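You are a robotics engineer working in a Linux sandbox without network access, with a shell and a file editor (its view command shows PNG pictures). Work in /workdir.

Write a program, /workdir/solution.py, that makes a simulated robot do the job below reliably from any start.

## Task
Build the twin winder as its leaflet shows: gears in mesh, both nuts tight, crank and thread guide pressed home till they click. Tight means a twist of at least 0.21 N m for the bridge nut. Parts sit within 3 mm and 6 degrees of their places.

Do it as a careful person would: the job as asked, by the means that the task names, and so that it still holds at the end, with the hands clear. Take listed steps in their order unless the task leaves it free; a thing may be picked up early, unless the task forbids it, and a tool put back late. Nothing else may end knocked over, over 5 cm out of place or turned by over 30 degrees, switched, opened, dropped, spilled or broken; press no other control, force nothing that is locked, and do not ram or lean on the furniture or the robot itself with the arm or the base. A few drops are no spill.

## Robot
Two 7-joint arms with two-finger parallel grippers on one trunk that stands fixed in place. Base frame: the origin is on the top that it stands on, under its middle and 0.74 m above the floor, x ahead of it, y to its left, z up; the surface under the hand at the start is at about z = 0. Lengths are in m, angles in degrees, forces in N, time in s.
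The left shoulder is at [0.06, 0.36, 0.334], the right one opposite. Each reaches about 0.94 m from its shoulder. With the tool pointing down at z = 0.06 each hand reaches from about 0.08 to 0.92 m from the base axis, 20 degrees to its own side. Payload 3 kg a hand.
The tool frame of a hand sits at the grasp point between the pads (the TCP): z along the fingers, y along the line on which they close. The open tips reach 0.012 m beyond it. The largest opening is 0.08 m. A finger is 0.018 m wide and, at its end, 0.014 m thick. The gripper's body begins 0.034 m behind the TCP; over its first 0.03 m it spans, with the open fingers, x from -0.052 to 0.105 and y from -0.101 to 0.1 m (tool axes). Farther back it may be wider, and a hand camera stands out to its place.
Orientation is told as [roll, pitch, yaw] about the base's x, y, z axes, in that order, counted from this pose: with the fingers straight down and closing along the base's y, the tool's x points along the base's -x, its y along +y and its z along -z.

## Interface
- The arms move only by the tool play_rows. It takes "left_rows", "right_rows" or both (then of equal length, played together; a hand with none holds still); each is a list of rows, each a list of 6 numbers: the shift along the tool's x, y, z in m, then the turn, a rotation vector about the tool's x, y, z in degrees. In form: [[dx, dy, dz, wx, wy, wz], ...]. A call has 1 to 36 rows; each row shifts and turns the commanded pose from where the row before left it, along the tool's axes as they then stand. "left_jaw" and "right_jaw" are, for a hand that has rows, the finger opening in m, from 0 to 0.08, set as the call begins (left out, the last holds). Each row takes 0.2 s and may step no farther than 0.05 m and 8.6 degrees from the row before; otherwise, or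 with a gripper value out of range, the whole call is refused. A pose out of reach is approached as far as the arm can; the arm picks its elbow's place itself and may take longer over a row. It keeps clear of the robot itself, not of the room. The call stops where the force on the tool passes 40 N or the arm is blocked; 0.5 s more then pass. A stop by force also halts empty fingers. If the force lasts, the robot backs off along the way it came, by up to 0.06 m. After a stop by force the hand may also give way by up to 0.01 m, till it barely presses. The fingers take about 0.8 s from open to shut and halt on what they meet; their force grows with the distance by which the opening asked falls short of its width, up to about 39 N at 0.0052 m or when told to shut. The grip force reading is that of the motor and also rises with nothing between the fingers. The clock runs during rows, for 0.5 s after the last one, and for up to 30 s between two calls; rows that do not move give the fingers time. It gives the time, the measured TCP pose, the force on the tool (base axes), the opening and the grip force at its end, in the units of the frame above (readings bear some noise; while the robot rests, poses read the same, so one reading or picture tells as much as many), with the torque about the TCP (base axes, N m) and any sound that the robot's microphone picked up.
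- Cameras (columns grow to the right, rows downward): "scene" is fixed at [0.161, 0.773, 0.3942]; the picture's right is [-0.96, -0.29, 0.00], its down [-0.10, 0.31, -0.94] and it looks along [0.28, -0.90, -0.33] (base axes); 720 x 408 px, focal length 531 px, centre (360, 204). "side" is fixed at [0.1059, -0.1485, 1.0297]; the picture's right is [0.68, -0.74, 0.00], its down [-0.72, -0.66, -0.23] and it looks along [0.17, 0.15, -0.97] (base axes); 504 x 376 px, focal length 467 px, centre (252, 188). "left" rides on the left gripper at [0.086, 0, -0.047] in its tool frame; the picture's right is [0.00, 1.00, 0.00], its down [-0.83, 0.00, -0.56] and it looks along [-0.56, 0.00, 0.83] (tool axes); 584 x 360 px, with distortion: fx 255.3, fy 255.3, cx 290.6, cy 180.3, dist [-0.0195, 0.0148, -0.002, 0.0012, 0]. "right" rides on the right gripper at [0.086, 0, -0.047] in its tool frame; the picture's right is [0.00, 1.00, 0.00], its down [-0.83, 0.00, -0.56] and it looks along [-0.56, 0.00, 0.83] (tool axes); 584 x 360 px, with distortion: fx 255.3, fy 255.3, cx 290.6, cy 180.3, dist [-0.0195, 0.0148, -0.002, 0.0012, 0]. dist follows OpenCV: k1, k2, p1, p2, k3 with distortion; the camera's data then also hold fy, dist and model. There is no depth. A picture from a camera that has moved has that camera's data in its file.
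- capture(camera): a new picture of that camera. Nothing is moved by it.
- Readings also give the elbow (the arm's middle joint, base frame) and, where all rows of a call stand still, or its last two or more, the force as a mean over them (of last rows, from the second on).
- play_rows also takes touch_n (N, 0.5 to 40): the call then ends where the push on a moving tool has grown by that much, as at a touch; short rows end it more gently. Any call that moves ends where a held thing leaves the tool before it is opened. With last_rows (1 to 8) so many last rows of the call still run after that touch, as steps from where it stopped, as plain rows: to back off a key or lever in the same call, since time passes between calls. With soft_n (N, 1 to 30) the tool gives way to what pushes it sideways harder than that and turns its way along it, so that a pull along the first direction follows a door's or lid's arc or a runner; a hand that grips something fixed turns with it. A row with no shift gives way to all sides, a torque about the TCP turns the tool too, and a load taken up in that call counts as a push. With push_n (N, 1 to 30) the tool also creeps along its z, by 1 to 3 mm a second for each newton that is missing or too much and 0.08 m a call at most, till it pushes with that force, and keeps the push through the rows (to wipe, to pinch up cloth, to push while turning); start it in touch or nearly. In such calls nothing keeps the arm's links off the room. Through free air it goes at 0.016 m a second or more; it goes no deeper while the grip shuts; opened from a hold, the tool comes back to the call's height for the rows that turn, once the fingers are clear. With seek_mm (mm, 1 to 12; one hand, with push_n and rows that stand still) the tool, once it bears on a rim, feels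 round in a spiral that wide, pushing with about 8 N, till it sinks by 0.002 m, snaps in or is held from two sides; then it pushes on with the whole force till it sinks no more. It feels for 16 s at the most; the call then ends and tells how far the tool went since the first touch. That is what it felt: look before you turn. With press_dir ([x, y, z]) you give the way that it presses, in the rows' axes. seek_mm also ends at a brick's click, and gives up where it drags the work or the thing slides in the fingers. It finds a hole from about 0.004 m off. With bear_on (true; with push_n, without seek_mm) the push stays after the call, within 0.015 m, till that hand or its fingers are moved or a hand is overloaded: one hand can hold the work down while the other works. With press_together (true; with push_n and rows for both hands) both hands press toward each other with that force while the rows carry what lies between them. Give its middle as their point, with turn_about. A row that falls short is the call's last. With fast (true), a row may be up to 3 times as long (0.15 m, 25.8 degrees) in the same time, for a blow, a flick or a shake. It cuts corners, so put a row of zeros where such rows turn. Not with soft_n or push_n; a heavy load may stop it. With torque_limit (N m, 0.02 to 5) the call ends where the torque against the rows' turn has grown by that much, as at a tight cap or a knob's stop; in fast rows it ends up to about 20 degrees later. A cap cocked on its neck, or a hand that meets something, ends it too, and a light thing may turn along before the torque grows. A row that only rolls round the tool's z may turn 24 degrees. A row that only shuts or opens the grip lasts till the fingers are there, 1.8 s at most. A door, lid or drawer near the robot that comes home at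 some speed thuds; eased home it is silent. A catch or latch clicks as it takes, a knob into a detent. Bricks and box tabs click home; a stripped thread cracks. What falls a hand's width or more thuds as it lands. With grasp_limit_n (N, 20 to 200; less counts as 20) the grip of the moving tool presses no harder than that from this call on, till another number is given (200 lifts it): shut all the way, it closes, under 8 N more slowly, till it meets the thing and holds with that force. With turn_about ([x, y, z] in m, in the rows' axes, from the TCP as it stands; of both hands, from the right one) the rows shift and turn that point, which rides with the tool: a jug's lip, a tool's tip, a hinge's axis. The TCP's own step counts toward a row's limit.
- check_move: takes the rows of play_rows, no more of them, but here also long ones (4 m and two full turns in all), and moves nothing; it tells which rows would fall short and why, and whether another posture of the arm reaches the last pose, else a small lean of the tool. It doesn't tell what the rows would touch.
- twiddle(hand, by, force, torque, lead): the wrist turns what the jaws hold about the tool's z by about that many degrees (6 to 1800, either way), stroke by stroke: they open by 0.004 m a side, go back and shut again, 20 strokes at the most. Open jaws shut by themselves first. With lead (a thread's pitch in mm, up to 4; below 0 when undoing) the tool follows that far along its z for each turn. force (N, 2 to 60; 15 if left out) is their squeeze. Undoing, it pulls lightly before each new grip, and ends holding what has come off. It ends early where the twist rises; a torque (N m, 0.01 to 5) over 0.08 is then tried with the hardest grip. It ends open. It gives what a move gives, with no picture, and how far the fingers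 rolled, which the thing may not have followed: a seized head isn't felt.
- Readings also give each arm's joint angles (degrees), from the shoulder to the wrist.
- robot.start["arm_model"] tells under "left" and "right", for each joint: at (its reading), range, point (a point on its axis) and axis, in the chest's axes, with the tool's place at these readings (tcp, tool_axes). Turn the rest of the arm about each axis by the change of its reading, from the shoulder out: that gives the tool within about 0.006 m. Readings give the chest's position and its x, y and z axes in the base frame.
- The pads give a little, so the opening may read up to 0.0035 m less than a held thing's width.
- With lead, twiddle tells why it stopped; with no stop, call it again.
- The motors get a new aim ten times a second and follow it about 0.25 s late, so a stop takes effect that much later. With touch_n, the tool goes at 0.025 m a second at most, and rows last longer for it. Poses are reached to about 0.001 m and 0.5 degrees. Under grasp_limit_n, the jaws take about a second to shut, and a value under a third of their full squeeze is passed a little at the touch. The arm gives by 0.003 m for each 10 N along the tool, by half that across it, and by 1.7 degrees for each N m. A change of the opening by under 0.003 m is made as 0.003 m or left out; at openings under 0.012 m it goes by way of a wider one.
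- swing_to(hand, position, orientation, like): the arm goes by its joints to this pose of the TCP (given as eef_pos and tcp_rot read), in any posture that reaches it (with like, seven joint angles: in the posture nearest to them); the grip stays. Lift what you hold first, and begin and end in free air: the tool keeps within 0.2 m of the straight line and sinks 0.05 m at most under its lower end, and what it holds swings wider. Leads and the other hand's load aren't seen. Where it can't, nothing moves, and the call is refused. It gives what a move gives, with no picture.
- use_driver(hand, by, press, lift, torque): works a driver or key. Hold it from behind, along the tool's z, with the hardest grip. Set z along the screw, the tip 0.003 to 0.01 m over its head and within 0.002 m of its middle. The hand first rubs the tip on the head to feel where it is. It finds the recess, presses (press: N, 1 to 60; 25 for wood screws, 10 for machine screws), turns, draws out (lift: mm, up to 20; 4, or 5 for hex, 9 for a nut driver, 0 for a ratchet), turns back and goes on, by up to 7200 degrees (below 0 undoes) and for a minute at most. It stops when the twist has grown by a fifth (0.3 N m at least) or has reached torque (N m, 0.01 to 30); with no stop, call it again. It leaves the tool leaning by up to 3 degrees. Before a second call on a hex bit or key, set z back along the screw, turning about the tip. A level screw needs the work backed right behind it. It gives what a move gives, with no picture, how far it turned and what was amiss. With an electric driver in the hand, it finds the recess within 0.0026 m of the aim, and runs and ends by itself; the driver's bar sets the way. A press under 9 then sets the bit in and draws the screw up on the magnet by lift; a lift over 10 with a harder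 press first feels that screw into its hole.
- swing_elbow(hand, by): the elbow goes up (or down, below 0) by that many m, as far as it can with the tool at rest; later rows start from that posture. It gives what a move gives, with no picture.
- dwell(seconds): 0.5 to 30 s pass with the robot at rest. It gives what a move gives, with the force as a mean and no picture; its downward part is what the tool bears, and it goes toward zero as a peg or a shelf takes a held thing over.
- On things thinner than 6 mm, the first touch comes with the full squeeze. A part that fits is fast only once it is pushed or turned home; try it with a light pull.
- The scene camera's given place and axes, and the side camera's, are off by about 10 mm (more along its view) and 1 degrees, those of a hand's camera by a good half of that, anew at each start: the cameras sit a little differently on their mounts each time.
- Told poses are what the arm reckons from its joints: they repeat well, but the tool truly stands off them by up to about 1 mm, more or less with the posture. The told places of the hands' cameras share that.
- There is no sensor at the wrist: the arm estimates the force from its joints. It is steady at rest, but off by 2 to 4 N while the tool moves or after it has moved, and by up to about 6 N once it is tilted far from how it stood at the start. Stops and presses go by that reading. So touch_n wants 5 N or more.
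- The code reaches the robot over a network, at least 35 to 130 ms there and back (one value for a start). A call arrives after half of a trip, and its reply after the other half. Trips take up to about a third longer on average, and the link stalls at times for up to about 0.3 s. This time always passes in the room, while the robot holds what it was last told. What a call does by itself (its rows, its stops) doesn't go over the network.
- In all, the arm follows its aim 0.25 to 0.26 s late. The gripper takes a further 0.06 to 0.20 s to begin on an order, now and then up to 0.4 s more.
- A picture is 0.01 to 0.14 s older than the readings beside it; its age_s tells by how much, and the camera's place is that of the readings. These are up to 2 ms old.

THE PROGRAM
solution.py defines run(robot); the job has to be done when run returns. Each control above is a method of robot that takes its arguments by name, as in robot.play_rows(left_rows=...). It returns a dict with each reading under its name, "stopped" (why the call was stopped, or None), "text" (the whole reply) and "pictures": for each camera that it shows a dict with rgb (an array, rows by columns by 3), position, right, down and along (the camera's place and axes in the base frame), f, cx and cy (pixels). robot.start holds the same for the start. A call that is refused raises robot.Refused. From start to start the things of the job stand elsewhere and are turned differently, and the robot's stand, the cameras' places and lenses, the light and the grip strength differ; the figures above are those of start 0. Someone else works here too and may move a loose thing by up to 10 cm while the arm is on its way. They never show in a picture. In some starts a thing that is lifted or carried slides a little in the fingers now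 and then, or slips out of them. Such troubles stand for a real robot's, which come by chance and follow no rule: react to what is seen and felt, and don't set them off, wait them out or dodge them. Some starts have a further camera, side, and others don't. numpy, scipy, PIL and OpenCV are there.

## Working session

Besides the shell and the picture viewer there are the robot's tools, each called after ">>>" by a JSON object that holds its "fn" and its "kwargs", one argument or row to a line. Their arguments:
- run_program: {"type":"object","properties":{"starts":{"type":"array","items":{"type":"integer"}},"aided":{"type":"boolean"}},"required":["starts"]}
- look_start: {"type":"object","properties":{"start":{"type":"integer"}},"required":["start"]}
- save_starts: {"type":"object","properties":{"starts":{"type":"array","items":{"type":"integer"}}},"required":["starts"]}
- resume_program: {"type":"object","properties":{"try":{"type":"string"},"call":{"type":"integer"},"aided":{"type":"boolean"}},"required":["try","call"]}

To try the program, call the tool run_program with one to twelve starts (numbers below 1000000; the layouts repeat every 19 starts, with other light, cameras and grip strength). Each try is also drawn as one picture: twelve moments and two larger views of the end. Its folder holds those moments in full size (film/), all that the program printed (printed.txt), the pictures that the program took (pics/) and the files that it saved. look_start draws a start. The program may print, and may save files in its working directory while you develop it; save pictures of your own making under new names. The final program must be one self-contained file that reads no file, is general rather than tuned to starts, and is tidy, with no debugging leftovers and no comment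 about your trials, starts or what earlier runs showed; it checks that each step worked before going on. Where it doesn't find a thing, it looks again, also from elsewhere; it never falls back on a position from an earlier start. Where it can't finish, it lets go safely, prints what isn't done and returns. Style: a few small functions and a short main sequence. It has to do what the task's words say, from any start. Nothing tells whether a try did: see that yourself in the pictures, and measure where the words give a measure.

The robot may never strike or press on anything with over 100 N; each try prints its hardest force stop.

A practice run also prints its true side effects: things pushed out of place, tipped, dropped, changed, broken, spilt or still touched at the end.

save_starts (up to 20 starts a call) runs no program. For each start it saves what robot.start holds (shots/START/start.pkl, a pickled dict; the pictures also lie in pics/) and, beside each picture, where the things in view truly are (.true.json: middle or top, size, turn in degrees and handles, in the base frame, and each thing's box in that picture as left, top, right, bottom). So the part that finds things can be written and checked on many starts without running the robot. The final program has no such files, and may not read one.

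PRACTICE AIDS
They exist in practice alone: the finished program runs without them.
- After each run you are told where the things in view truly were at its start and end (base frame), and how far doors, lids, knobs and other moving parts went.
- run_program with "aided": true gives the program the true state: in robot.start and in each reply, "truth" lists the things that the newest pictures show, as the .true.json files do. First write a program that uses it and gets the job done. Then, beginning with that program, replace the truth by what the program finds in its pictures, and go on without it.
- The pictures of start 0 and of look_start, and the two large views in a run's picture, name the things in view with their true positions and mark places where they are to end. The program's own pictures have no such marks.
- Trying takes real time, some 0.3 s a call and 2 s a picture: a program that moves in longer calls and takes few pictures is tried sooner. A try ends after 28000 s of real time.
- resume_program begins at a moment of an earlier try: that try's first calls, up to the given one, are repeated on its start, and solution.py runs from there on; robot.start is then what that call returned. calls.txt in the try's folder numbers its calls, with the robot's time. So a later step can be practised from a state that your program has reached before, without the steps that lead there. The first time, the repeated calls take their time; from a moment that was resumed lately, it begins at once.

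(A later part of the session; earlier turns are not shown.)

```bash
cd /workdir && cat src/c_kit.py src/j_plan.py
```

```text
# ---------------------------------------------------------------- the kit, in the frame of its base plate

COLOURS = ("red", "green")
MAT_TOP, PLATE_TOP, PARTS_TOP = 9.0, 25.0, 100.0
GEAR_ROW, REEL_ROW, RACK_XS, RACK_Y = -22, 38, (-105, -25, 40, 100), 245
GEAR_YS, POST_YS, REEL_YS, GUIDE_Y = (-50, -20, 10, 52), (100, -100), (10, -50), 75

PLATE = Shape(box(60, 120, PLATE_TOP - 0.6, PLATE_TOP,
                  holes=[*((GEAR_ROW, y, 8.5) for y in GEAR_YS), (REEL_ROW, GUIDE_Y, 5.3)]),
              *(rod(4, PLATE_TOP, PLATE_TOP + 51, x=GEAR_ROW, y=y) for y in POST_YS),
              *(rod(2.9, PLATE_TOP, PLATE_TOP + 41, x=REEL_ROW, y=y) for y in REEL_YS), spacing=4)
MAT = Shape(box(155, 360, 0, MAT_TOP, x=4), spacing=40)
HOLDERS = Shape(box(120, 16, MAT_TOP, 25, x=-2, y=RACK_Y), box(16, 16, MAT_TOP, 25, x=50, y=-255),
                box(60, 120, MAT_TOP, PLATE_TOP - 1),
                *(box(26, 4.5, MAT_TOP, 19, x=125, y=y) for y in (-70, 70)),
                *(box(66, 11, MAT_TOP, 17, y=y) for y in (-101, 101)), box(11, 126, MAT_TOP, 17), spacing=8)
TABLE = Shape(box(1000, 1000, -100, 0), spacing=2000)
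# The arms keep out of what lies past the table's ends and over its far right corner.
BEYOND, CORNER = Shape(box(1000, 200, 0, 1000), spacing=2000), Shape(box(200, 300, 0, 260, x=580, y=-630), spacing=60)
LEAFLET, LEAFLET_POSE = Shape(box(60, 207, 0, 305, x=60), spacing=20), shift(172) @ turn(y=30)
CLOTH = Shape(box(140, 130, 0, 80, x=20, y=550), spacing=100)


def gear(teeth, paint, shoulder, top):
    axle = [rod(7.5, 22, 36, paint), rod(4, 0.3, shoulder), *[rod(2.8, shoulder, top - 0.5)] * (top > shoulder + 1)]
    return Shape(wheel(teeth, 14, 22, paint), *axle, period=360 / teeth, near_misses=np.divide((-90, 90, 180), teeth),
                 toothless=Shape(rod(teeth, 14, 22, paint), *axle))


def reel(paint):
    return Shape(rod(14.9, 4, 44, paint), rod(15.5, 0, 4, "wood", bore=3.6), rod(15.5, 44, 48, "wood", bore=3.6),
                 reversible=True)


SHAPES = {
    "bush": Shape(rod(7.8, 0.2, 17.8, "brass", bore=4.4), reversible=True),
    "big gear": gear(30, "grey", 70, 80),
    "spindle gear": gear(12, "black", 49, 65),
    "idler gear": gear(18, "orange", 49.5, 50),
    "spacer": Shape(rod(9, 0, 32, bore=4.4), reversible=True),
    "bar": Shape(box(16, 114, 0, 8, holes=[*((0, y, 5) for y in GEAR_YS), *((0, y, 4.5) for y in POST_YS)]),
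                 period=360, near_misses=[180]),
    "nut": Shape(rod(14.7, 5, 14, "brass", bore=4), rod(8, 0, 5, "brass", bore=4)),
    "guide": Shape(rod(9, 43, 52), rod(9, 35, 39), rod(5, 0, 43)),
    "red reel": reel("red"),
    "green reel": reel("green"),
    "red bobbin": Shape(rod(12.5, 0, 13, "red", bore=3.3), reversible=True),
    "green bobbin": Shape(rod(12.5, 0, 13, "green", bore=3.3), reversible=True),
    "crank": Shape(rod(7.3, 8, 27, "red", x=30), rod(5.5, 4, 8, "red", x=30), rod(10, 0, 11, bore=3),
                   box(14.5, 6.8, 0, 4, x=21), period=360),
}
# The leaflet's order, with the place of each part's foot.
STEPS = [*(("bush", shift(GEAR_ROW, y, 15)) for y in GEAR_YS),
         *((f"{kind} gear", shift(GEAR_ROW, y, 19)) for kind, y in zip(("spindle", "idler", "spindle", "big"), GEAR_YS)),
         *(("spacer", shift(GEAR_ROW, y, PLATE_TOP)) for y in POST_YS),
         ("bar", shift(GEAR_ROW, 0, 57)),
         *(("nut", shift(GEAR_ROW, y, 65)) for y in POST_YS),
         ("guide", shift(REEL_ROW, GUIDE_Y, 16)),
         *((f"{colour} reel", shift(REEL_ROW, y, PLATE_TOP)) for colour, y in zip(COLOURS, REEL_YS)),
         *((f"{colour} bobbin", shift(GEAR_ROW, y, 68)) for colour, y in zip(COLOURS, REEL_YS)),
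         ("crank", shift(GEAR_ROW, GEAR_YS[-1], 90) @ turn(z=-90))]


@dataclass
class Fit:
    """How a part goes home: the height over its seat at which it meets its mate, and the push (N) and twist that
    work it down. For a part that may sit tight also the force (N) to press it with, the height of the face to
    press on and the gap that the fingertips leave for a pin there."""
    entry: float
    push: float
    twist: float
    press: float = 0.0
    face: float = 0.0
    gap: float = 13.0
    clicks: bool = False


FITS = {"bush": Fit(10, 20, 10, 28, 18, gap=0), "big gear": Fit(14, 8, 2), "spindle gear": Fit(14, 8, 4),
        "idler gear": Fit(14, 8, 3), "spacer": Fit(51, 16, 6, 20, 32), "bar": Fit(42, 14, 0.4),
        "nut": Fit(11, 0, 0, 8, 14), "guide": Fit(9, 8, 5, 31, 53, gap=0, clicks=True),
        "crank": Fit(9, 8, 3, 31, 11, gap=0, clicks=True),
        **{f"{colour} reel": Fit(41, 14, 6, 14, 48) for colour in COLOURS},
        **{f"{colour} bobbin": Fit(16, 14, 6, 20, 13) for colour in COLOURS}}


class Part:
    """A piece of the kit. Its pose is None while it is carried or lost."""

    def __init__(self, kind, place=None):
        self.kind, self.place, self.shape, self.fit = kind, place, SHAPES[kind], FITS[kind]
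        self.pose = self.last_seen = None
        self.fitted, self.tried = False, []

    def lose(self, near):
        self.pose, self.last_seen = None, near

# ---------------------------------------------------------------- choosing how to hold a part and where to take it

HOVER, STANDOFF = 175, 38
# How far the pads may lie above a hold, beside it and askew: in a firm grip, and in one just fit to shift a part.
FIRM = ((0, 0, 0), (2.7, 0, 0), (5, 0, 0), (6.5, 0, 0))
SCANT = tuple(itertools.product((1, 5, 8.5, 11.5), (0, -5, 5, -10, 10), (0, -7, 7)))
# Frames whose y axes are the ways in which the fingers may close on a part.
ROUND = [turn(z=spin) for spin in range(0, 360, 15)]
ENDS = [turn(x=90), turn(x=-90)]
ALONG_X = [turn(z=90), turn(z=-90)]
# Where a part can be held: the pads' middle, the width there and the ways to close. The first is best to seat it.
HOLDS = {"bush": [(0, 0, 18, 16, ROUND), (0, 0, 0, 16, ROUND), (0, 0, 9, 18, ENDS)],
         "big gear": [(0, 0, 49, 8, ROUND), (0, 0, 62, 8, ROUND), (0, 0, 20, 61, ROUND), (0, 0, 3, 8, ROUND)],
         "spindle gear": [(0, 0, 36, 15, ROUND), (0, 0, 48, 8, ROUND), (0, 0, 15, 26, ROUND), (0, 0, 3, 8, ROUND)],
         "idler gear": [(0, 0, 36, 15, ROUND), (0, 0, 49, 8, ROUND), (0, 0, 19, 38, ROUND), (0, 0, 3, 8, ROUND)],
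         "spacer": [(0, 0, 27, 18, ROUND), (0, 0, 5, 18, ROUND), (0, 0, 16, 32, ENDS)],
         "bar": [(0, y, 7, 32, [turn(y=roll) @ way for roll in (0, -13, 13, -17, 17, -22, 22) for way in ALONG_X])
                 for y in (-20, 20, -10, 10, -30, 30, 0)],
         "nut": [(0, 0, 13, 29.4, ROUND), (0, 0, 5, 29.4, ROUND), (0, 0, 7, 14, ENDS)],
         "guide": [(0, 0, 43.5, 18, ROUND), (0, 0, 53, 18, ROUND), (0, 0, 17, 10, ROUND), (0, 0, 1, 10, ROUND),
                   (0, 0, 26.5, 53, ENDS)],
         "crank": [(0, 0, 10.5, 20, ROUND), (13.7, 0, 11, 47.3, ALONG_X), (30, 0, 21, 14.6, ROUND),
                   (31, 0, 13.5, 27, ENDS), (0, 0, 5.5, 11, ENDS)],
         **{f"{colour} reel": [(0, 0, 38, 31, ROUND), (0, 0, 10, 31, ROUND), (0, 0, 24, 48, ENDS)] for colour in COLOURS},
         **{f"{colour} bobbin": [(0, 0, 11, 25, ROUND), (0, 0, 2, 25, ROUND), (0, 0, 6.5, 13, ENDS)] for colour in COLOURS}}


@dataclass(eq=False)
class Grasp:
    """The tool's pose in the part's frame, the width held, the opening to come in with and the hold's rank."""
    tool: np.ndarray
    width: float
    opening: float = 0.0
    cost: float = 0.0
    rank: int = 0

    def alike(self, part):
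        """A key shared by the grasps that differ only by a turn of a round part."""
        return (self.width, *self.tool[2].round(1)) if part.shape.period < 90 else self


def hovering(tools):
    tools = tools.copy()
    tools[..., 2, 3] = np.maximum(tools[..., 2, 3], HOVER)
    return tools


def spun(pose, period=15.0):
    """The pose, turned all the way round the vertical through it."""
    pivot = shift(*pose[:3, 3])
    return np.array([pivot @ turn(z=spin) for spin in np.arange(0, 359, period)]) @ inv(pivot) @ pose


def slant_cost(tools):
    return ((180 - tilt_of(tools)) / 35) ** 2 + (3 * tools[..., 2, 1]) ** 2


def tightness(bench, tools, opening, *but):
    """How awkward it is for the hand to be at each of the poses, for lack of room."""
    room, raised = clearance(hand_at(np.r_[tools, shift(z=5) @ tools], opening),
                             bench.things(*but) + bench.furniture(), 6.0).reshape(2, -1)
    return np.where(np.minimum(room, raised) > 0.8, (6 - raised) ** 2 / 10, np.inf)


def strain(bench, arm, tools, standoff=0):
    """How awkward it is for the arm to come down to each of the poses, and its postures above them."""
    paths = np.stack([hovering(tools @ shift(z=-standoff)), tools], 1)
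    return bench.postures(arm, paths, arm.other.rest(tools[0]))


def bite(shape, grips, width):
    """The area over which the shape meets the pad that has less of it."""
    pads = [flat_grid(4)[:, [0, 2, 1]] * 2 + [0, side * (width / 2 - 2), 3] for side in (1, -1)]
    return 4 * np.min([(shape.distance(apply(grips, pad)) < 0).sum(1) for pad in pads], 0)


def grips_on(part, pose, hold, count=500, offsets=FIRM):
    """The best ways to take that hold of the part from above while it has this pose, and their costs."""
    (*point, width, ways), up = hold, pose[2, :3]
    ways = turn(z=np.degrees(np.arctan2(up[1], up[0])) * (ways is ROUND)) @ ways
    turns = np.vstack([ways @ turn(y=lean) @ FLIP @ shift(z=-3) for lean in np.arange(-180, 180, 7.5)])
    turns = turns[(tilt_of(pose @ turns) > 125) & (slant_cost(pose @ turns) < 3.5)]
    grips = np.vstack([shift(*point + rise * up) @ turns @ shift(aside) @ turn(x=skew) for rise, aside, skew in offsets])
    area = bite(part.shape, grips, width)
    off = np.repeat(norm(offsets, axis=1), len(turns))
    costs = np.minimum((off / 5.5) ** 4, off / 2) + (35 / (area + 1)) ** 2 + slant_cost(pose @ grips)
    costs[(area < 24) | (clearance(hand_at(grips, width + 5), [(part.shape, np.eye(4))], 1.0) < 0.5)] = np.inf
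    order = np.argsort(costs)[:min(np.isfinite(costs).sum(), count)]
    return grips[order], costs[order]


def grasps_of(bench, part, count, offsets=FIRM):
    """Those of the best so many grasps of each hold for which there is room round the part."""
    for rank, hold in enumerate(HOLDS[part.kind]):
        grips, costs = grips_on(part, part.pose, hold, count, offsets)
        for at in range(0, len(grips), 100):
            some, width = slice(at, at + 100), hold[3]
            poses = part.pose @ np.r_[grips[some], grips[some] @ shift(z=-STANDOFF)]
            wide, narrow = (tightness(bench, poses, width + spare, part).reshape(2, -1).max(0) + costs[some] + 7 / spare
                            for spare in (14, 7))
            yield from (Grasp(grip, width, width + (14 if a < b else 7), min(a, b), rank)
                        for grip, a, b in zip(grips[some], wide, narrow) if b < np.inf)


class Landing:
    """Setting a part down in one of some poses, which differ by level shifts and turns only."""

    def __init__(self, bench, part, poses, costs=0.0, on_seat=False):
        self.bench, self.part, self.poses, self.costs, self.on_seat = bench, part, poses, costs, on_seat
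        self.known = {}

    def rough_cost(self, grasp):
        slant = slant_cost(self.poses[0] @ grasp.tool)
        return 4 * slant + 1.5 * min(grasp.rank, 2) ** 2 if self.on_seat else slant + 14

    def cost(self, arm, grasp):
        key = arm, grasp.alike(self.part) if self.on_seat else grasp
            self.known[key] = self.plan(arm, grasp)[0]

    def plan(self, arm, grasp):
        """The cost of the best pose for the part so held, that pose and the arm's posture above it."""
        tools = self.poses @ grasp.tool
        costs = self.costs + tightness(self.bench, shift(z=1) @ tools, grasp.width + 7, self.part)
        room = clearance([(self.part.shape, shift(z=4) @ self.poses)], [] if self.on_seat else self.bench.things(self.part))
        free = np.flatnonzero((costs < np.inf) & (room > 2))
        if not len(free):
            return np.inf, None, None
        strains, joints = strain(self.bench, arm, tools[free])
        best = np.argmin(costs[free] + strains)
        return costs[free[best]] + strains[best], self.poses[free[best]], joints[best]


class Handover:
    """Passing a part to the other hand, which takes it from the top for a landing."""

    def __init__(self, landing):
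        self.landing, self.part, self.known = landing, landing.part, {}
        hold = HOLDS[self.part.kind][0]
        self.grips, costs = grips_on(self.part, landing.poses[0], hold)
        self.takes = [Grasp(grip, hold[3], hold[3] + 10, cost) for grip, cost in zip(self.grips, costs)]
        self.costs = costs + [landing.rough_cost(take) for take in self.takes]

    def rough_cost(self, grasp):
        """The giving hand has to leave the top free."""
        top = inv(grasp.tool) @ self.grips[0]
        return 2 + 20 * max(0, top[2, 2] - 0.2) + 0.3 * max(0, 22 - norm(top[:3, 3]))

    def cost(self, arm, grasp):
        key = arm, grasp.alike(self.part)
            self.known[key] = min([cost for cost, _ in self.choices(arm, grasp, 2)], default=np.inf)

    def choices(self, arm, grasp, count):
        """The best grasps for the other hand, after their costs."""
        path = np.vstack([self.grips @ shift(z=-back) for back in (0, 25)])
        giver = hand_at(grasp.tool, grasp.width + 7) + hand_at(grasp.tool @ shift(z=-20), grasp.width + 7)
        room = clearance(hand_at(path, self.takes[0].opening), giver, 9.0).reshape(2, -1).min(0)
        room = np.minimum(room, clearance(hand_at(self.grips, self.takes[0].width)[1:], giver, 9.0))
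        costs = np.where(room > 3, self.costs + (9 - room) ** 2 / 20, np.inf)
        return [(costs[i] + self.landing.cost(arm.other, self.takes[i]), self.takes[i])
                for i in np.argsort(costs)[:count] if costs[i] < np.inf]

    def plan(self, arm, grasp):
        """The cost of the best meeting, the other hand's grasp, and both arms' postures before it closes in."""
        meetings = [(cost + effort, take, *postures) for cost, take in self.choices(arm, grasp, 8)
                    for effort, *postures in [plan_meeting(self.landing.bench, arm, grasp.tool, take.tool)]]
        return min(meetings, key=first, default=(np.inf, None, None, None))


def plan_meeting(bench, arm, giving, taking):
    """How awkward it is for the hands to meet over the plate, each from its own side, and the arms' postures."""
    across = unit(taking[:3, 2] - giving[:3, 2]) * arm.outward
    between = shift(*giving[:3, 3])
    between[:3, :3] = Rotation.align_vectors([across], [[0, 1, 0]])[0].as_matrix()
    poses = np.array([shift(bench.plate[0, 3], 0, 215) @ turn(z=yaw) @ turn(y=roll) @ inv(between)
                      for yaw in (0, -25, 25) for roll in range(0, 360, 20)])
    standing = [*bench.furniture(), (TABLE, shift(z=PARTS_TOP))]
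    poses = poses[clearance(hand_at(poses @ giving, 60) + hand_at(poses @ taking, 60), standing, 20.0) >= 20]
    if not len(poses):
        return np.inf, None, None
    paths = poses[:, None] @ taking @ [shift(z=-2 * STANDOFF), np.eye(4)]
    (mine, joints), (theirs, other_joints) = (bench.postures(hand, path, hand.other.rest())
                                              for hand, path in ((arm, poses[:, None] @ giving), (arm.other, paths)))
    closest, _ = arm.other.chain.solve(paths[:, 1], other_joints, 6)
    costs = np.where(arm.chain.shared_room(joints, arm.other.chain, closest) > 3, mine + theirs, np.inf)
    return costs.min(), joints[costs.argmin()], other_joints[costs.argmin()]


def seat_landings(bench, part, seat):
    """The part on its seat, in all the ways that look the same."""
    ends = [np.eye(4)] + part.shape.reversible * [shift(*part.shape.middle) @ FLIP @ shift(*-part.shape.middle)]
    return [Landing(bench, part, spun(seat, part.shape.period or 15) @ end, on_seat=True) for end in ends]


def mat_landings(bench, part, pose):
    """The part, resting as in this pose, on the roomiest spot of the mat on either side of the plate."""
    resting = shift(*-middle_of(part.shape, pose)[:2], MAT_TOP - apply(pose, part.shape.rims[:, :3])[:, 2].min()) @ pose
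    for side in (1, -1):
        spots = apply(bench.plate, np.array([(x, side * y, 22) for x in range(-110, 100, 15) for y in range(0, 320, 15)]))
        room = np.min([shape.distance(apply(inv(at), spots)) for shape, at in bench.things(part)[1:]], 0)
        spot = spots[np.argmax(np.minimum(room, 70) - abs(spots[:, 1]) / 50 - abs(spots[:, 0] - 330) / 8)]
        poses = spun(shift(*spot[:2])) @ resting
        yield Landing(bench, part, poses, 8.0 * (norm((poses - pose)[:, :3, 2:] * [100, 1], axis=(1, 2)) < 70))


def repetition(part, arm, grasp):
    """The cost of taking hold much as in a try that came to nothing."""
    ways = [inv(tool) @ part.pose @ grasp.tool for hand, tool in part.tried if hand is arm]
    return sum(max(0, 4 - norm(rotvec(way)) / 15) for way in ways if norm(way[:3, 3]) < 20)


def best_pick(bench, part, goals, count, offsets=FIRM):
    """The cost, arm, grasp and first posture of the best way to bring the part to one of the goals, and that goal."""
    options = sorted(((grasp.cost + goal.rough_cost(grasp), grasp, goal)
                      for grasp in grasps_of(bench, part, count, offsets) for goal in goals), key=first)
    best, efforts = (45,), {}
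    while options and options[0][0] + 1 < best[0]:
        batch, options = options[:40], options[40:]
        if new := [grasp for _, grasp, _ in batch if grasp not in efforts]:
            tools = part.pose @ np.array([grasp.tool for grasp in new])
            efforts.update(zip(new, zip(*(zip(*strain(bench, arm, tools, STANDOFF)) for arm in bench.arms))))
        plans = [(cost + effort + 0.5 * arm.parked() + repetition(part, arm, grasp), arm, grasp, joints, goal)
                 for cost, grasp, goal in batch for arm, (effort, joints) in zip(bench.arms, efforts[grasp])]
        for cost, arm, grasp, joints, goal in sorted(plans, key=first):
            if cost + 0.3 < best[0] and len(goal.known) < count / 10:
                best = min(best, (cost + goal.cost(arm, grasp), arm, grasp, joints, goal), key=first)
    return best


def plan_pick(bench, part, seat):
    """The next move: of the part to its seat or to a handier place, or else of a neighbour out of its way."""
    wanted, landings = part, seat_landings(bench, part, seat)
    goals = [*landings, *map(Handover, landings), *mat_landings(bench, part, part.pose)]
    cost, *plan = best_pick(bench, part, goals, 400)
    if cost > 8:
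        cost, *plan = best_pick(bench, part, goals, 1500)
    loose = [(norm((other.pose - part.pose)[:3, 3]), other) for other in bench.parts if not other.fitted and other.pose is not None]
    for distance, other in sorted(loose, key=first):
        if not plan and distance < 100:
            goals = [*mat_landings(bench, other, other.pose)]
            part, (cost, *plan) = other, best_pick(bench, other, goals, *((1000, FIRM) if distance else (10000, SCANT)))
    if not plan:
        wanted.lose(wanted.pose)
        raise Setback(f"the {wanted.kind} is out of reach")
    best=(cost,*plan); log("plan", part.kind, part.pose[:3,3].round(), int(tilt_of(part.pose)), 'air' if isinstance(best[4], Handover) else 'seat' if best[4].on_seat else 'mat', 0, round(best[0], 1), best[1].side, 'slant', int(180-tilt_of(part.pose@best[2].tool)), int(180-tilt_of(getattr(best[4],'landing',best[4]).poses[0]@best[2].tool)), 'at', best[2].tool[:3,3].round(), int(best[2].opening), best[3].astype(int))
    return part, *plan
```

```bash
cd /workdir && cat src/k_hold.py src/l_seat.py src/m_main.py
```

```text
# ---------------------------------------------------------------- getting a part into the hand


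def locate(bench, part, views):
    """Refines the part's pose in new views, and forgets it if they don't show the part there."""
    screens = bench.around(part.pose[:3, 3], 120, part)
    guesses = [part.pose, best_shift(part.shape, part.pose, views, 1.5 * flat_grid(7), screens)]
    score, pose = max((settle(part.shape, guess, views, screens) for guess in guesses), key=first)
    log("  locate", round(score, 2), middle_of(part.shape, pose) - middle_of(part.shape, part.pose), rotvec(inv(part.pose) @ pose))
    shot(bench, views[-1], [(part.shape, pose)], screens)
    lenient = len(part.tried) > 2 or any(arm.load for arm in bench.arms)
    part.last_seen, part.pose = part.pose, pose if score > (0.35 if lenient else 0.5) else None
    if part.pose is None:
        raise Setback(f"the {part.kind} is not where it was")


def check_hold(arm):
    part = arm.load
    if arm.gap < 2.5:
        arm.load = None
        part.lose(arm.tool)
    if arm.gap < arm.grasp.width - 4.5:
        raise Setback(f"the {part.kind} has slipped")


def take(bench, arm, part, grasp, views=()):
    """From some way off: looks, comes in and closes the fingers on the part."""
    views = [*views, bench.view(arm)]
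    arm.move(part.pose @ grasp.tool @ shift(z=-STANDOFF), jaw=grasp.opening)
    locate(bench, part, [*views, bench.view(arm)])
    tool = part.pose @ grasp.tool
    if norm(rotvec(inv(arm.tool) @ tool)) > 25:
        raise Setback(f"the {part.kind} lies another way round")
    if clearance(hand_at(tool[None], grasp.opening), bench.things(part) + hand_at(arm.other.tool, arm.other.gap))[0] < -1.5:
        raise Setback(f"there is no room for the fingers at the {part.kind}")
    arm.move(tool @ shift(z=8 - STANDOFF), tool, step=5, touch_n=9)
    if norm((arm.tool - tool)[:3, 3]) > 3:
        part.pose = None
        raise Setback(f"the fingers did not get round the {part.kind}")
    arm.move(arm.aim, jaw=0, wait=2)
    if not -4.5 < arm.gap - grasp.width < 4.5:
        arm.move(arm.aim, jaw=grasp.opening, wait=2)
        part.lose(tool)
        raise Setback(f"the fingers did not close on the {part.kind}")
    arm.load, arm.grasp, arm.in_hand = part, grasp, inv(arm.tool) @ part.pose


def withdraw(arm):
    back = arm.tool @ shift(z=-55)
    arm.move(back, hovering(back), step=20)


def release(arm):
    arm.load = None
    arm.move(arm.aim, jaw=arm.grasp.width + 7)
    withdraw(arm)


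def sight_load(arm, view):
    """Learns how the part sits in the fingers. One view tells its height poorly, so small changes of that are ignored."""
    def slid(x, _=None):
        return arm.tool @ nudge(x) @ arm.in_hand

    def sunk(depth):
        start = np.r_[-depth * arm.tool[2, :3], 0, 0, 0]
        x = start + fit(shape, [view], lambda x, _: slid(start + x), [3, 3, 3, 1, 3, 3], [6, 4, 3, 2, 2])
        return likeness(shape, slid(x), [view]) - 0.05 * (depth > 0), x

    shape = arm.load.shape
    keep(arm, view)
    _, found = max(map(sunk, (0, 3, 6)), key=first)
    log("  free", found)
    if abs(found[2]) < 1.8:
        found = fit(shape, [view], slid, [3, 3, 0.1, 0.5, 2, 3], [3, 2, 2], start=found)
    arm.in_hand = nudge(found) @ arm.in_hand
    log("  hand", found, round(likeness(shape, arm.tool @ arm.in_hand, [view]), 2))


def hand_over(bench, giver, handover):
    part, taker = giver.load, giver.other
    sight_load(giver, bench.view(giver))
    cost, grasp, giving, taking = handover.plan(giver, Grasp(inv(giver.in_hand), giver.grasp.width))
    if cost == np.inf:
        raise Setback(f"the {part.kind} cannot be handed over")
    bench.travel(giver, giving)
    check_hold(giver)
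    part.pose = giver.tool @ giver.in_hand
    bench.travel(taker, taking)
    take(bench, taker, part, grasp, [bench.view(giver)])
    release(giver)
    bench.park(giver)
    part.pose = None


def carry(bench, arm, landing):
    """Takes the load to above the landing, and tells the pose that it is to have there."""
    cost, pose, joints = landing.plan(arm, arm.grasp)
    if cost == np.inf:
        raise Setback(f"there is no room to set the {arm.load.kind} down")
    bench.send(arm, joints, pose)
    return pose


def set_down(bench, arm, landing):
    part = arm.load
    tool = carry(bench, arm, landing) @ inv(arm.in_hand)
    arm.move(shift(z=45) @ tool)
    arm.move(shift(z=-5) @ tool, step=3, touch_n=5)
    if (arm.tool - tool)[2, 3] > 25:
        raise Setback(f"the {part.kind} did not get down to the mat")
    part.lose(arm.tool)
    release(arm)
    recognise(bench, look_round(bench, part.last_seen[:3, 3]))


def pick(bench, part, seat):
    """Gets the part, or what is in its way, into a hand. Tells which arm has it and for what landing."""
    part, arm, grasp, joints, goal = plan_pick(bench, part, seat)
    part.tried.append((arm, part.pose @ grasp.tool))
    bench.send(arm, joints, part.pose)
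    take(bench, arm, part, grasp)
    part.pose = None
    arm.move(hovering(arm.aim), step=20)
    check_hold(arm)
    if isinstance(goal, Handover):
        hand_over(bench, arm, goal)
        return arm.other, goal.landing
    return arm, goal


def recover(bench):
    """Brings the hands clear and lays down what they hold."""
    for arm in sorted(bench.arms, key=lambda arm: arm.load is not None):
        if arm.load:
            arm.load.pose = None
            arm.move(hovering(arm.tool), step=10)
            upright, as_held = (min(mat_landings(bench, arm.load, pose), key=lambda landing: landing.cost(arm, arm.grasp))
                                for pose in (np.eye(4), FLIP @ inv(arm.grasp.tool)))
            set_down(bench, arm, upright if upright.cost(arm, arm.grasp) < np.inf else as_held)
        elif arm.tool[2, 3] < HOVER - 10 or norm((arm.tool - arm.other.tool)[:3, 3]) < 100:
            withdraw(arm)

# ---------------------------------------------------------------- putting a part in its place

NUT_TORQUE = 0.26
# Where to aim in one try after another: across the hand camera's view and along it, where it judges less well.
AIMS = np.array(sorted(flat_grid(3)[:, :2], key=lambda aim: norm(aim * [1.9, 1])))[:15] * [0.7, 0.85] - [0, 0.3]


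def sight_plate(bench, view, screens=()):
    """The plate's pose as this view has it."""
    def moved(x, _=None):
        return bench.plate @ shift(*x[:2]) @ turn(z=x[2])

    found = fit(PLATE, [view], moved, [2, 2, 0.5], [5, 3, 2, 2], [*bench.things()[3:], *screens])
    log("  plate", found)
    return moved(found)


def enter(bench, arm, place, aside):
    """Lowers the load onto its mate, aiming that far aside, till it bears. Tells the tool's pose when it is home."""
    part, entry = arm.load, arm.load.fit.entry
    check_hold(arm)
    arm.move(shift(z=entry + 12) @ bench.plate @ place @ inv(arm.in_hand), wait=1)
    check_hold(arm)
    view = bench.view(arm)
    sight_load(arm, view)
    plate = sight_plate(bench, view, [(part.shape, arm.tool @ arm.in_hand)])
    shot(bench, view, [(part.shape, arm.tool @ arm.in_hand), (PLATE, plate)])
    home = shift(*turn(z=yaw_of(view.pose))[:2, :2] @ aside) @ plate @ place @ inv(arm.in_hand)
    log("  want", (inv(arm.told_error) @ home)[:3, 3])
    arm.move(arm.lag() @ shift(z=entry + 5) @ home, step=2.5)
    arm.move(*(arm.lag() @ shift(z=height) @ home for height in (entry + 2.5, -4)), step=2.5, touch_n=6)
    log("  height", round((arm.tool - home)[2, 3], 1))
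    check_hold(arm)
    if norm((arm.tool - home)[:2, 3]) > 3.5:
        raise Setback(f"the {part.kind} has come down beside its place")
    return home


def work_down(arm, home):
    """Twists the load under a push till it is home. A wheel that stands on its neighbour's teeth is turned first."""
    way = arm.load.fit
    for teeth in (0.3, -0.6, 0.85, -0.4):
        if "gear" in arm.load.kind and 5 < (arm.tool - home)[2, 3] < 10:
            turned = arm.turned(teeth * arm.load.shape.period)
            arm.move(shift(z=2) @ arm.tool, shift(z=2) @ turned, step=2.5)
            arm.move(shift(z=-12) @ turned, step=2.5, touch_n=6); log("  height", round((arm.tool - home)[2, 3], 1))
    for push in sorted({min(8, way.push), way.push}):
        deep_enough = way.entry / 2 if way.press and push > 8 else 1 + 2 * way.clicks
        if push and deep_enough < (arm.tool - home)[2, 3] < way.entry - 1.5:
            arm.move(*(arm.turned(way.twist * side) for side in (1, -1, 1, -1, 0)), step=2, wait=3, push_n=push)
            log("  height", round((arm.tool - home)[2, 3], 1))


def insert(bench, arm, landing):
    """Puts the load in; what is pressed later need only be started."""
    part, seat = arm.load, carry(bench, arm, landing)
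    for aside in AIMS:
        home = enter(bench, arm, inv(bench.plate) @ seat, aside)
        work_down(arm, home)
        check_hold(arm)
        height = (arm.tool - home)[2, 3]
        if height < (part.fit.entry - 2 if part.fit.press else 2.5):
            part.pose = shift(z=max(0, height)) @ seat @ turn(z=yaw_of(inv(seat) @ arm.tool @ arm.in_hand))
            return
    raise Setback(f"the {part.kind} does not go in")


def height_over(part, seat):
    """How high the part stands over its seat; endless unless it is on its mate."""
    offset = middle_of(part.shape, part.pose) - middle_of(part.shape, seat)
    return offset[2] if norm(offset[:2]) < 2.5 and abs(part.pose[2, 2]) > 0.99 else np.inf


def come_over(bench, tool, opening):
    """Brings a hand to a little above this pose, turned as suits it. Tells the arm and the turned pose."""
    tools = spun(tool)
    cramped = tightness(bench, shift(z=4) @ tools, opening + 3)
    cost, arm, tool, joints = min(((cost + effort + 2 * arm.parked(), arm, tool, joints) for arm in bench.arms
                                   for cost, tool, effort, joints in zip(cramped, tools, *strain(bench, arm, tools))), key=first)
    if cost == np.inf:
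        raise Setback("neither hand gets over the place")
    bench.send(arm, joints, tool)
    arm.move(shift(z=14) @ tool, jaw=opening)
    return arm, tool


def press(bench, part, seat):
    """Presses on the part with the fingertips, harder if need be, and tells whether it is home."""
    height = height_over(part, seat)
    arm, tool = come_over(bench, seat @ shift(z=part.fit.face + height + 12) @ FLIP, part.fit.gap)
    for force in (part.fit.press, part.fit.press + 7):
        arm.move(shift(z=-height - 18) @ tool, step=1.3, touch_n=force)
        log("  pressed", round((arm.tool - tool)[2, 3] + height, 1), arm.heard)
        home = abs((arm.tool - tool)[2, 3] + height) < 2.6 and (not part.fit.clicks or bench.clicked())
        if home:
            break
        arm.move(shift(z=6) @ arm.tool)
    withdraw(arm)
    return home


def tighten(bench, seat):
    """Runs the nut down till the twist has twice told that it is tight, then adds a slow stroke in the hardest grip."""
    def set_true():
        return tool @ turn(z=yaw_of(inv(tool) @ arm.tool))

    arm, tool = come_over(bench, seat @ shift(z=21) @ FLIP, 42)
    stops = 0
    for _ in range(14):
        arm.move(set_true(), step=3, touch_n=9, jaw=42)
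        arm.read(arm.robot.twiddle(hand=arm.side, by=480, force=40, lead=1.25, torque=NUT_TORQUE))
        stops += "torque asked" in str(arm.reply["stopped"])
        if stops == 2:
            arm.move(set_true() @ shift(z=3) @ turn(z=-60), step=4, jaw=38)
            arm.move(arm.aim, jaw=0, wait=2)
            arm.move(arm.aim @ turn(z=60), step=1)
            arm.move(arm.aim, jaw=38, wait=2)
            break
    withdraw(arm)
    return stops == 2


def on_mate(part, seat, views, screens):
    """The likeliest pose of the part on the way up from its seat."""
    return best_shift(part.shape, seat, views, np.arange(0, part.fit.entry, 0.5)[:, None] * [0, 0, 1], screens)


def is_seen_home(bench, part):
    views, screens = [bench.view(min(bench.arms, key=Arm.parked))], bench.things(part)
    pose = on_mate(part, part.pose, views, screens)
    log("  seated", round(likeness(part.shape, pose, views, screens), 2), (pose - part.pose)[2, 3])
    return (pose - part.pose)[2, 3] < 4.5 and likeness(part.shape, pose, views, screens) > 0.3

# ---------------------------------------------------------------- the job


def search_views(bench, part):
    """Sets of views: round where the part was last seen, and then of everything."""
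    if part.last_seen is not None:
        yield look_round(bench, (*part.last_seen[:2, 3], MAT_TOP))
    views = look_round(bench, bench.plate[:3, 3])
    for arm in sorted(bench.arms, key=Arm.parked):
        bench.park(arm.other)
        views += tour(bench, arm)
    yield views


def search(bench, part, seat):
    """Finds a lost part, which may also have come to rest on its mate."""
    for views in search_views(bench, part):
        close, screens = closest_views(views, seat[:3, 3], 6), bench.things()
        score, pose = settle(part.shape, on_mate(part, seat, close, screens), close, screens)
        log("on mate", round(score, 2), (pose - seat)[:3, 3], len(close))
        part.pose = pose if score > 0.5 and len(close) > 2 else None
        recognise(bench, views)
        if part.pose is not None:
            log("found", part.kind, P(part.pose), getattr(part, "score", 0))
            return
    raise Setback(f"the {part.kind} is not to be seen")


def seat_for(bench, part):
    """The part's place; a wheel is turned so that its teeth fall between those of the one before."""
    wheels = [other for other in bench.parts if other.fitted and "gear" in other.kind]
    if not wheels or "gear" not in part.kind:
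        return bench.plate @ part.place
    teeth = (yaw_of(inv(bench.plate) @ wheels[-1].pose) - 90) / wheels[-1].shape.period
    return bench.plate @ part.place @ turn(z=part.shape.period * (0.5 - teeth) - 90)


def advance(bench, part, seat):
    """One go at the part. Tells whether it is home."""
    if part.pose is None:
        search(bench, part, seat)
    if height_over(part, seat) > (part.fit.entry - 2 if part.fit.press else 2.5):
        arm, landing = pick(bench, part, seat)
        if not landing.on_seat:
            set_down(bench, arm, landing)
            return False
        insert(bench, arm, landing)
        release(arm)
    tight = part.kind != "nut" or tighten(bench, seat)
    if tight and (press(bench, part, seat) if part.fit.press else is_seen_home(bench, part)):
        part.pose = shift(z=-height_over(part, seat)) @ part.pose
        return True
    part.lose(seat)
    raise Setback(f"the {part.kind} is not home")


def install(bench, part):
    seat = seat_for(bench, part)
    bench.arms[0].heard = bench.arms[1].heard = ""
    for _ in range(8):
        try:
            recover(bench)
            part.fitted = advance(bench, part, seat)
        except Setback as setback:
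            print(f"Setback: {setback}."); log("SETBACK", setback)
        if part.fitted:
            checkpoint(bench, part.kind)
            return
        if sum(arm.knocks for arm in bench.arms) > 2:
            break
    raise Setback(f"the {part.kind} could not be fitted")


def run(robot):
    bench = Bench(robot)
    try:
        survey(bench)
        for part in bench.parts:
            install(bench, part)
        print("The winder is built.")
    except (Setback, robot.Refused) as trouble:
        print(f"Stopped: {trouble}. Not done:", ", ".join(part.kind for part in bench.parts if not part.fitted))
    with contextlib.suppress(Setback, robot.Refused):
        recover(bench)
        for arm in bench.arms:
            bench.park(arm)
```

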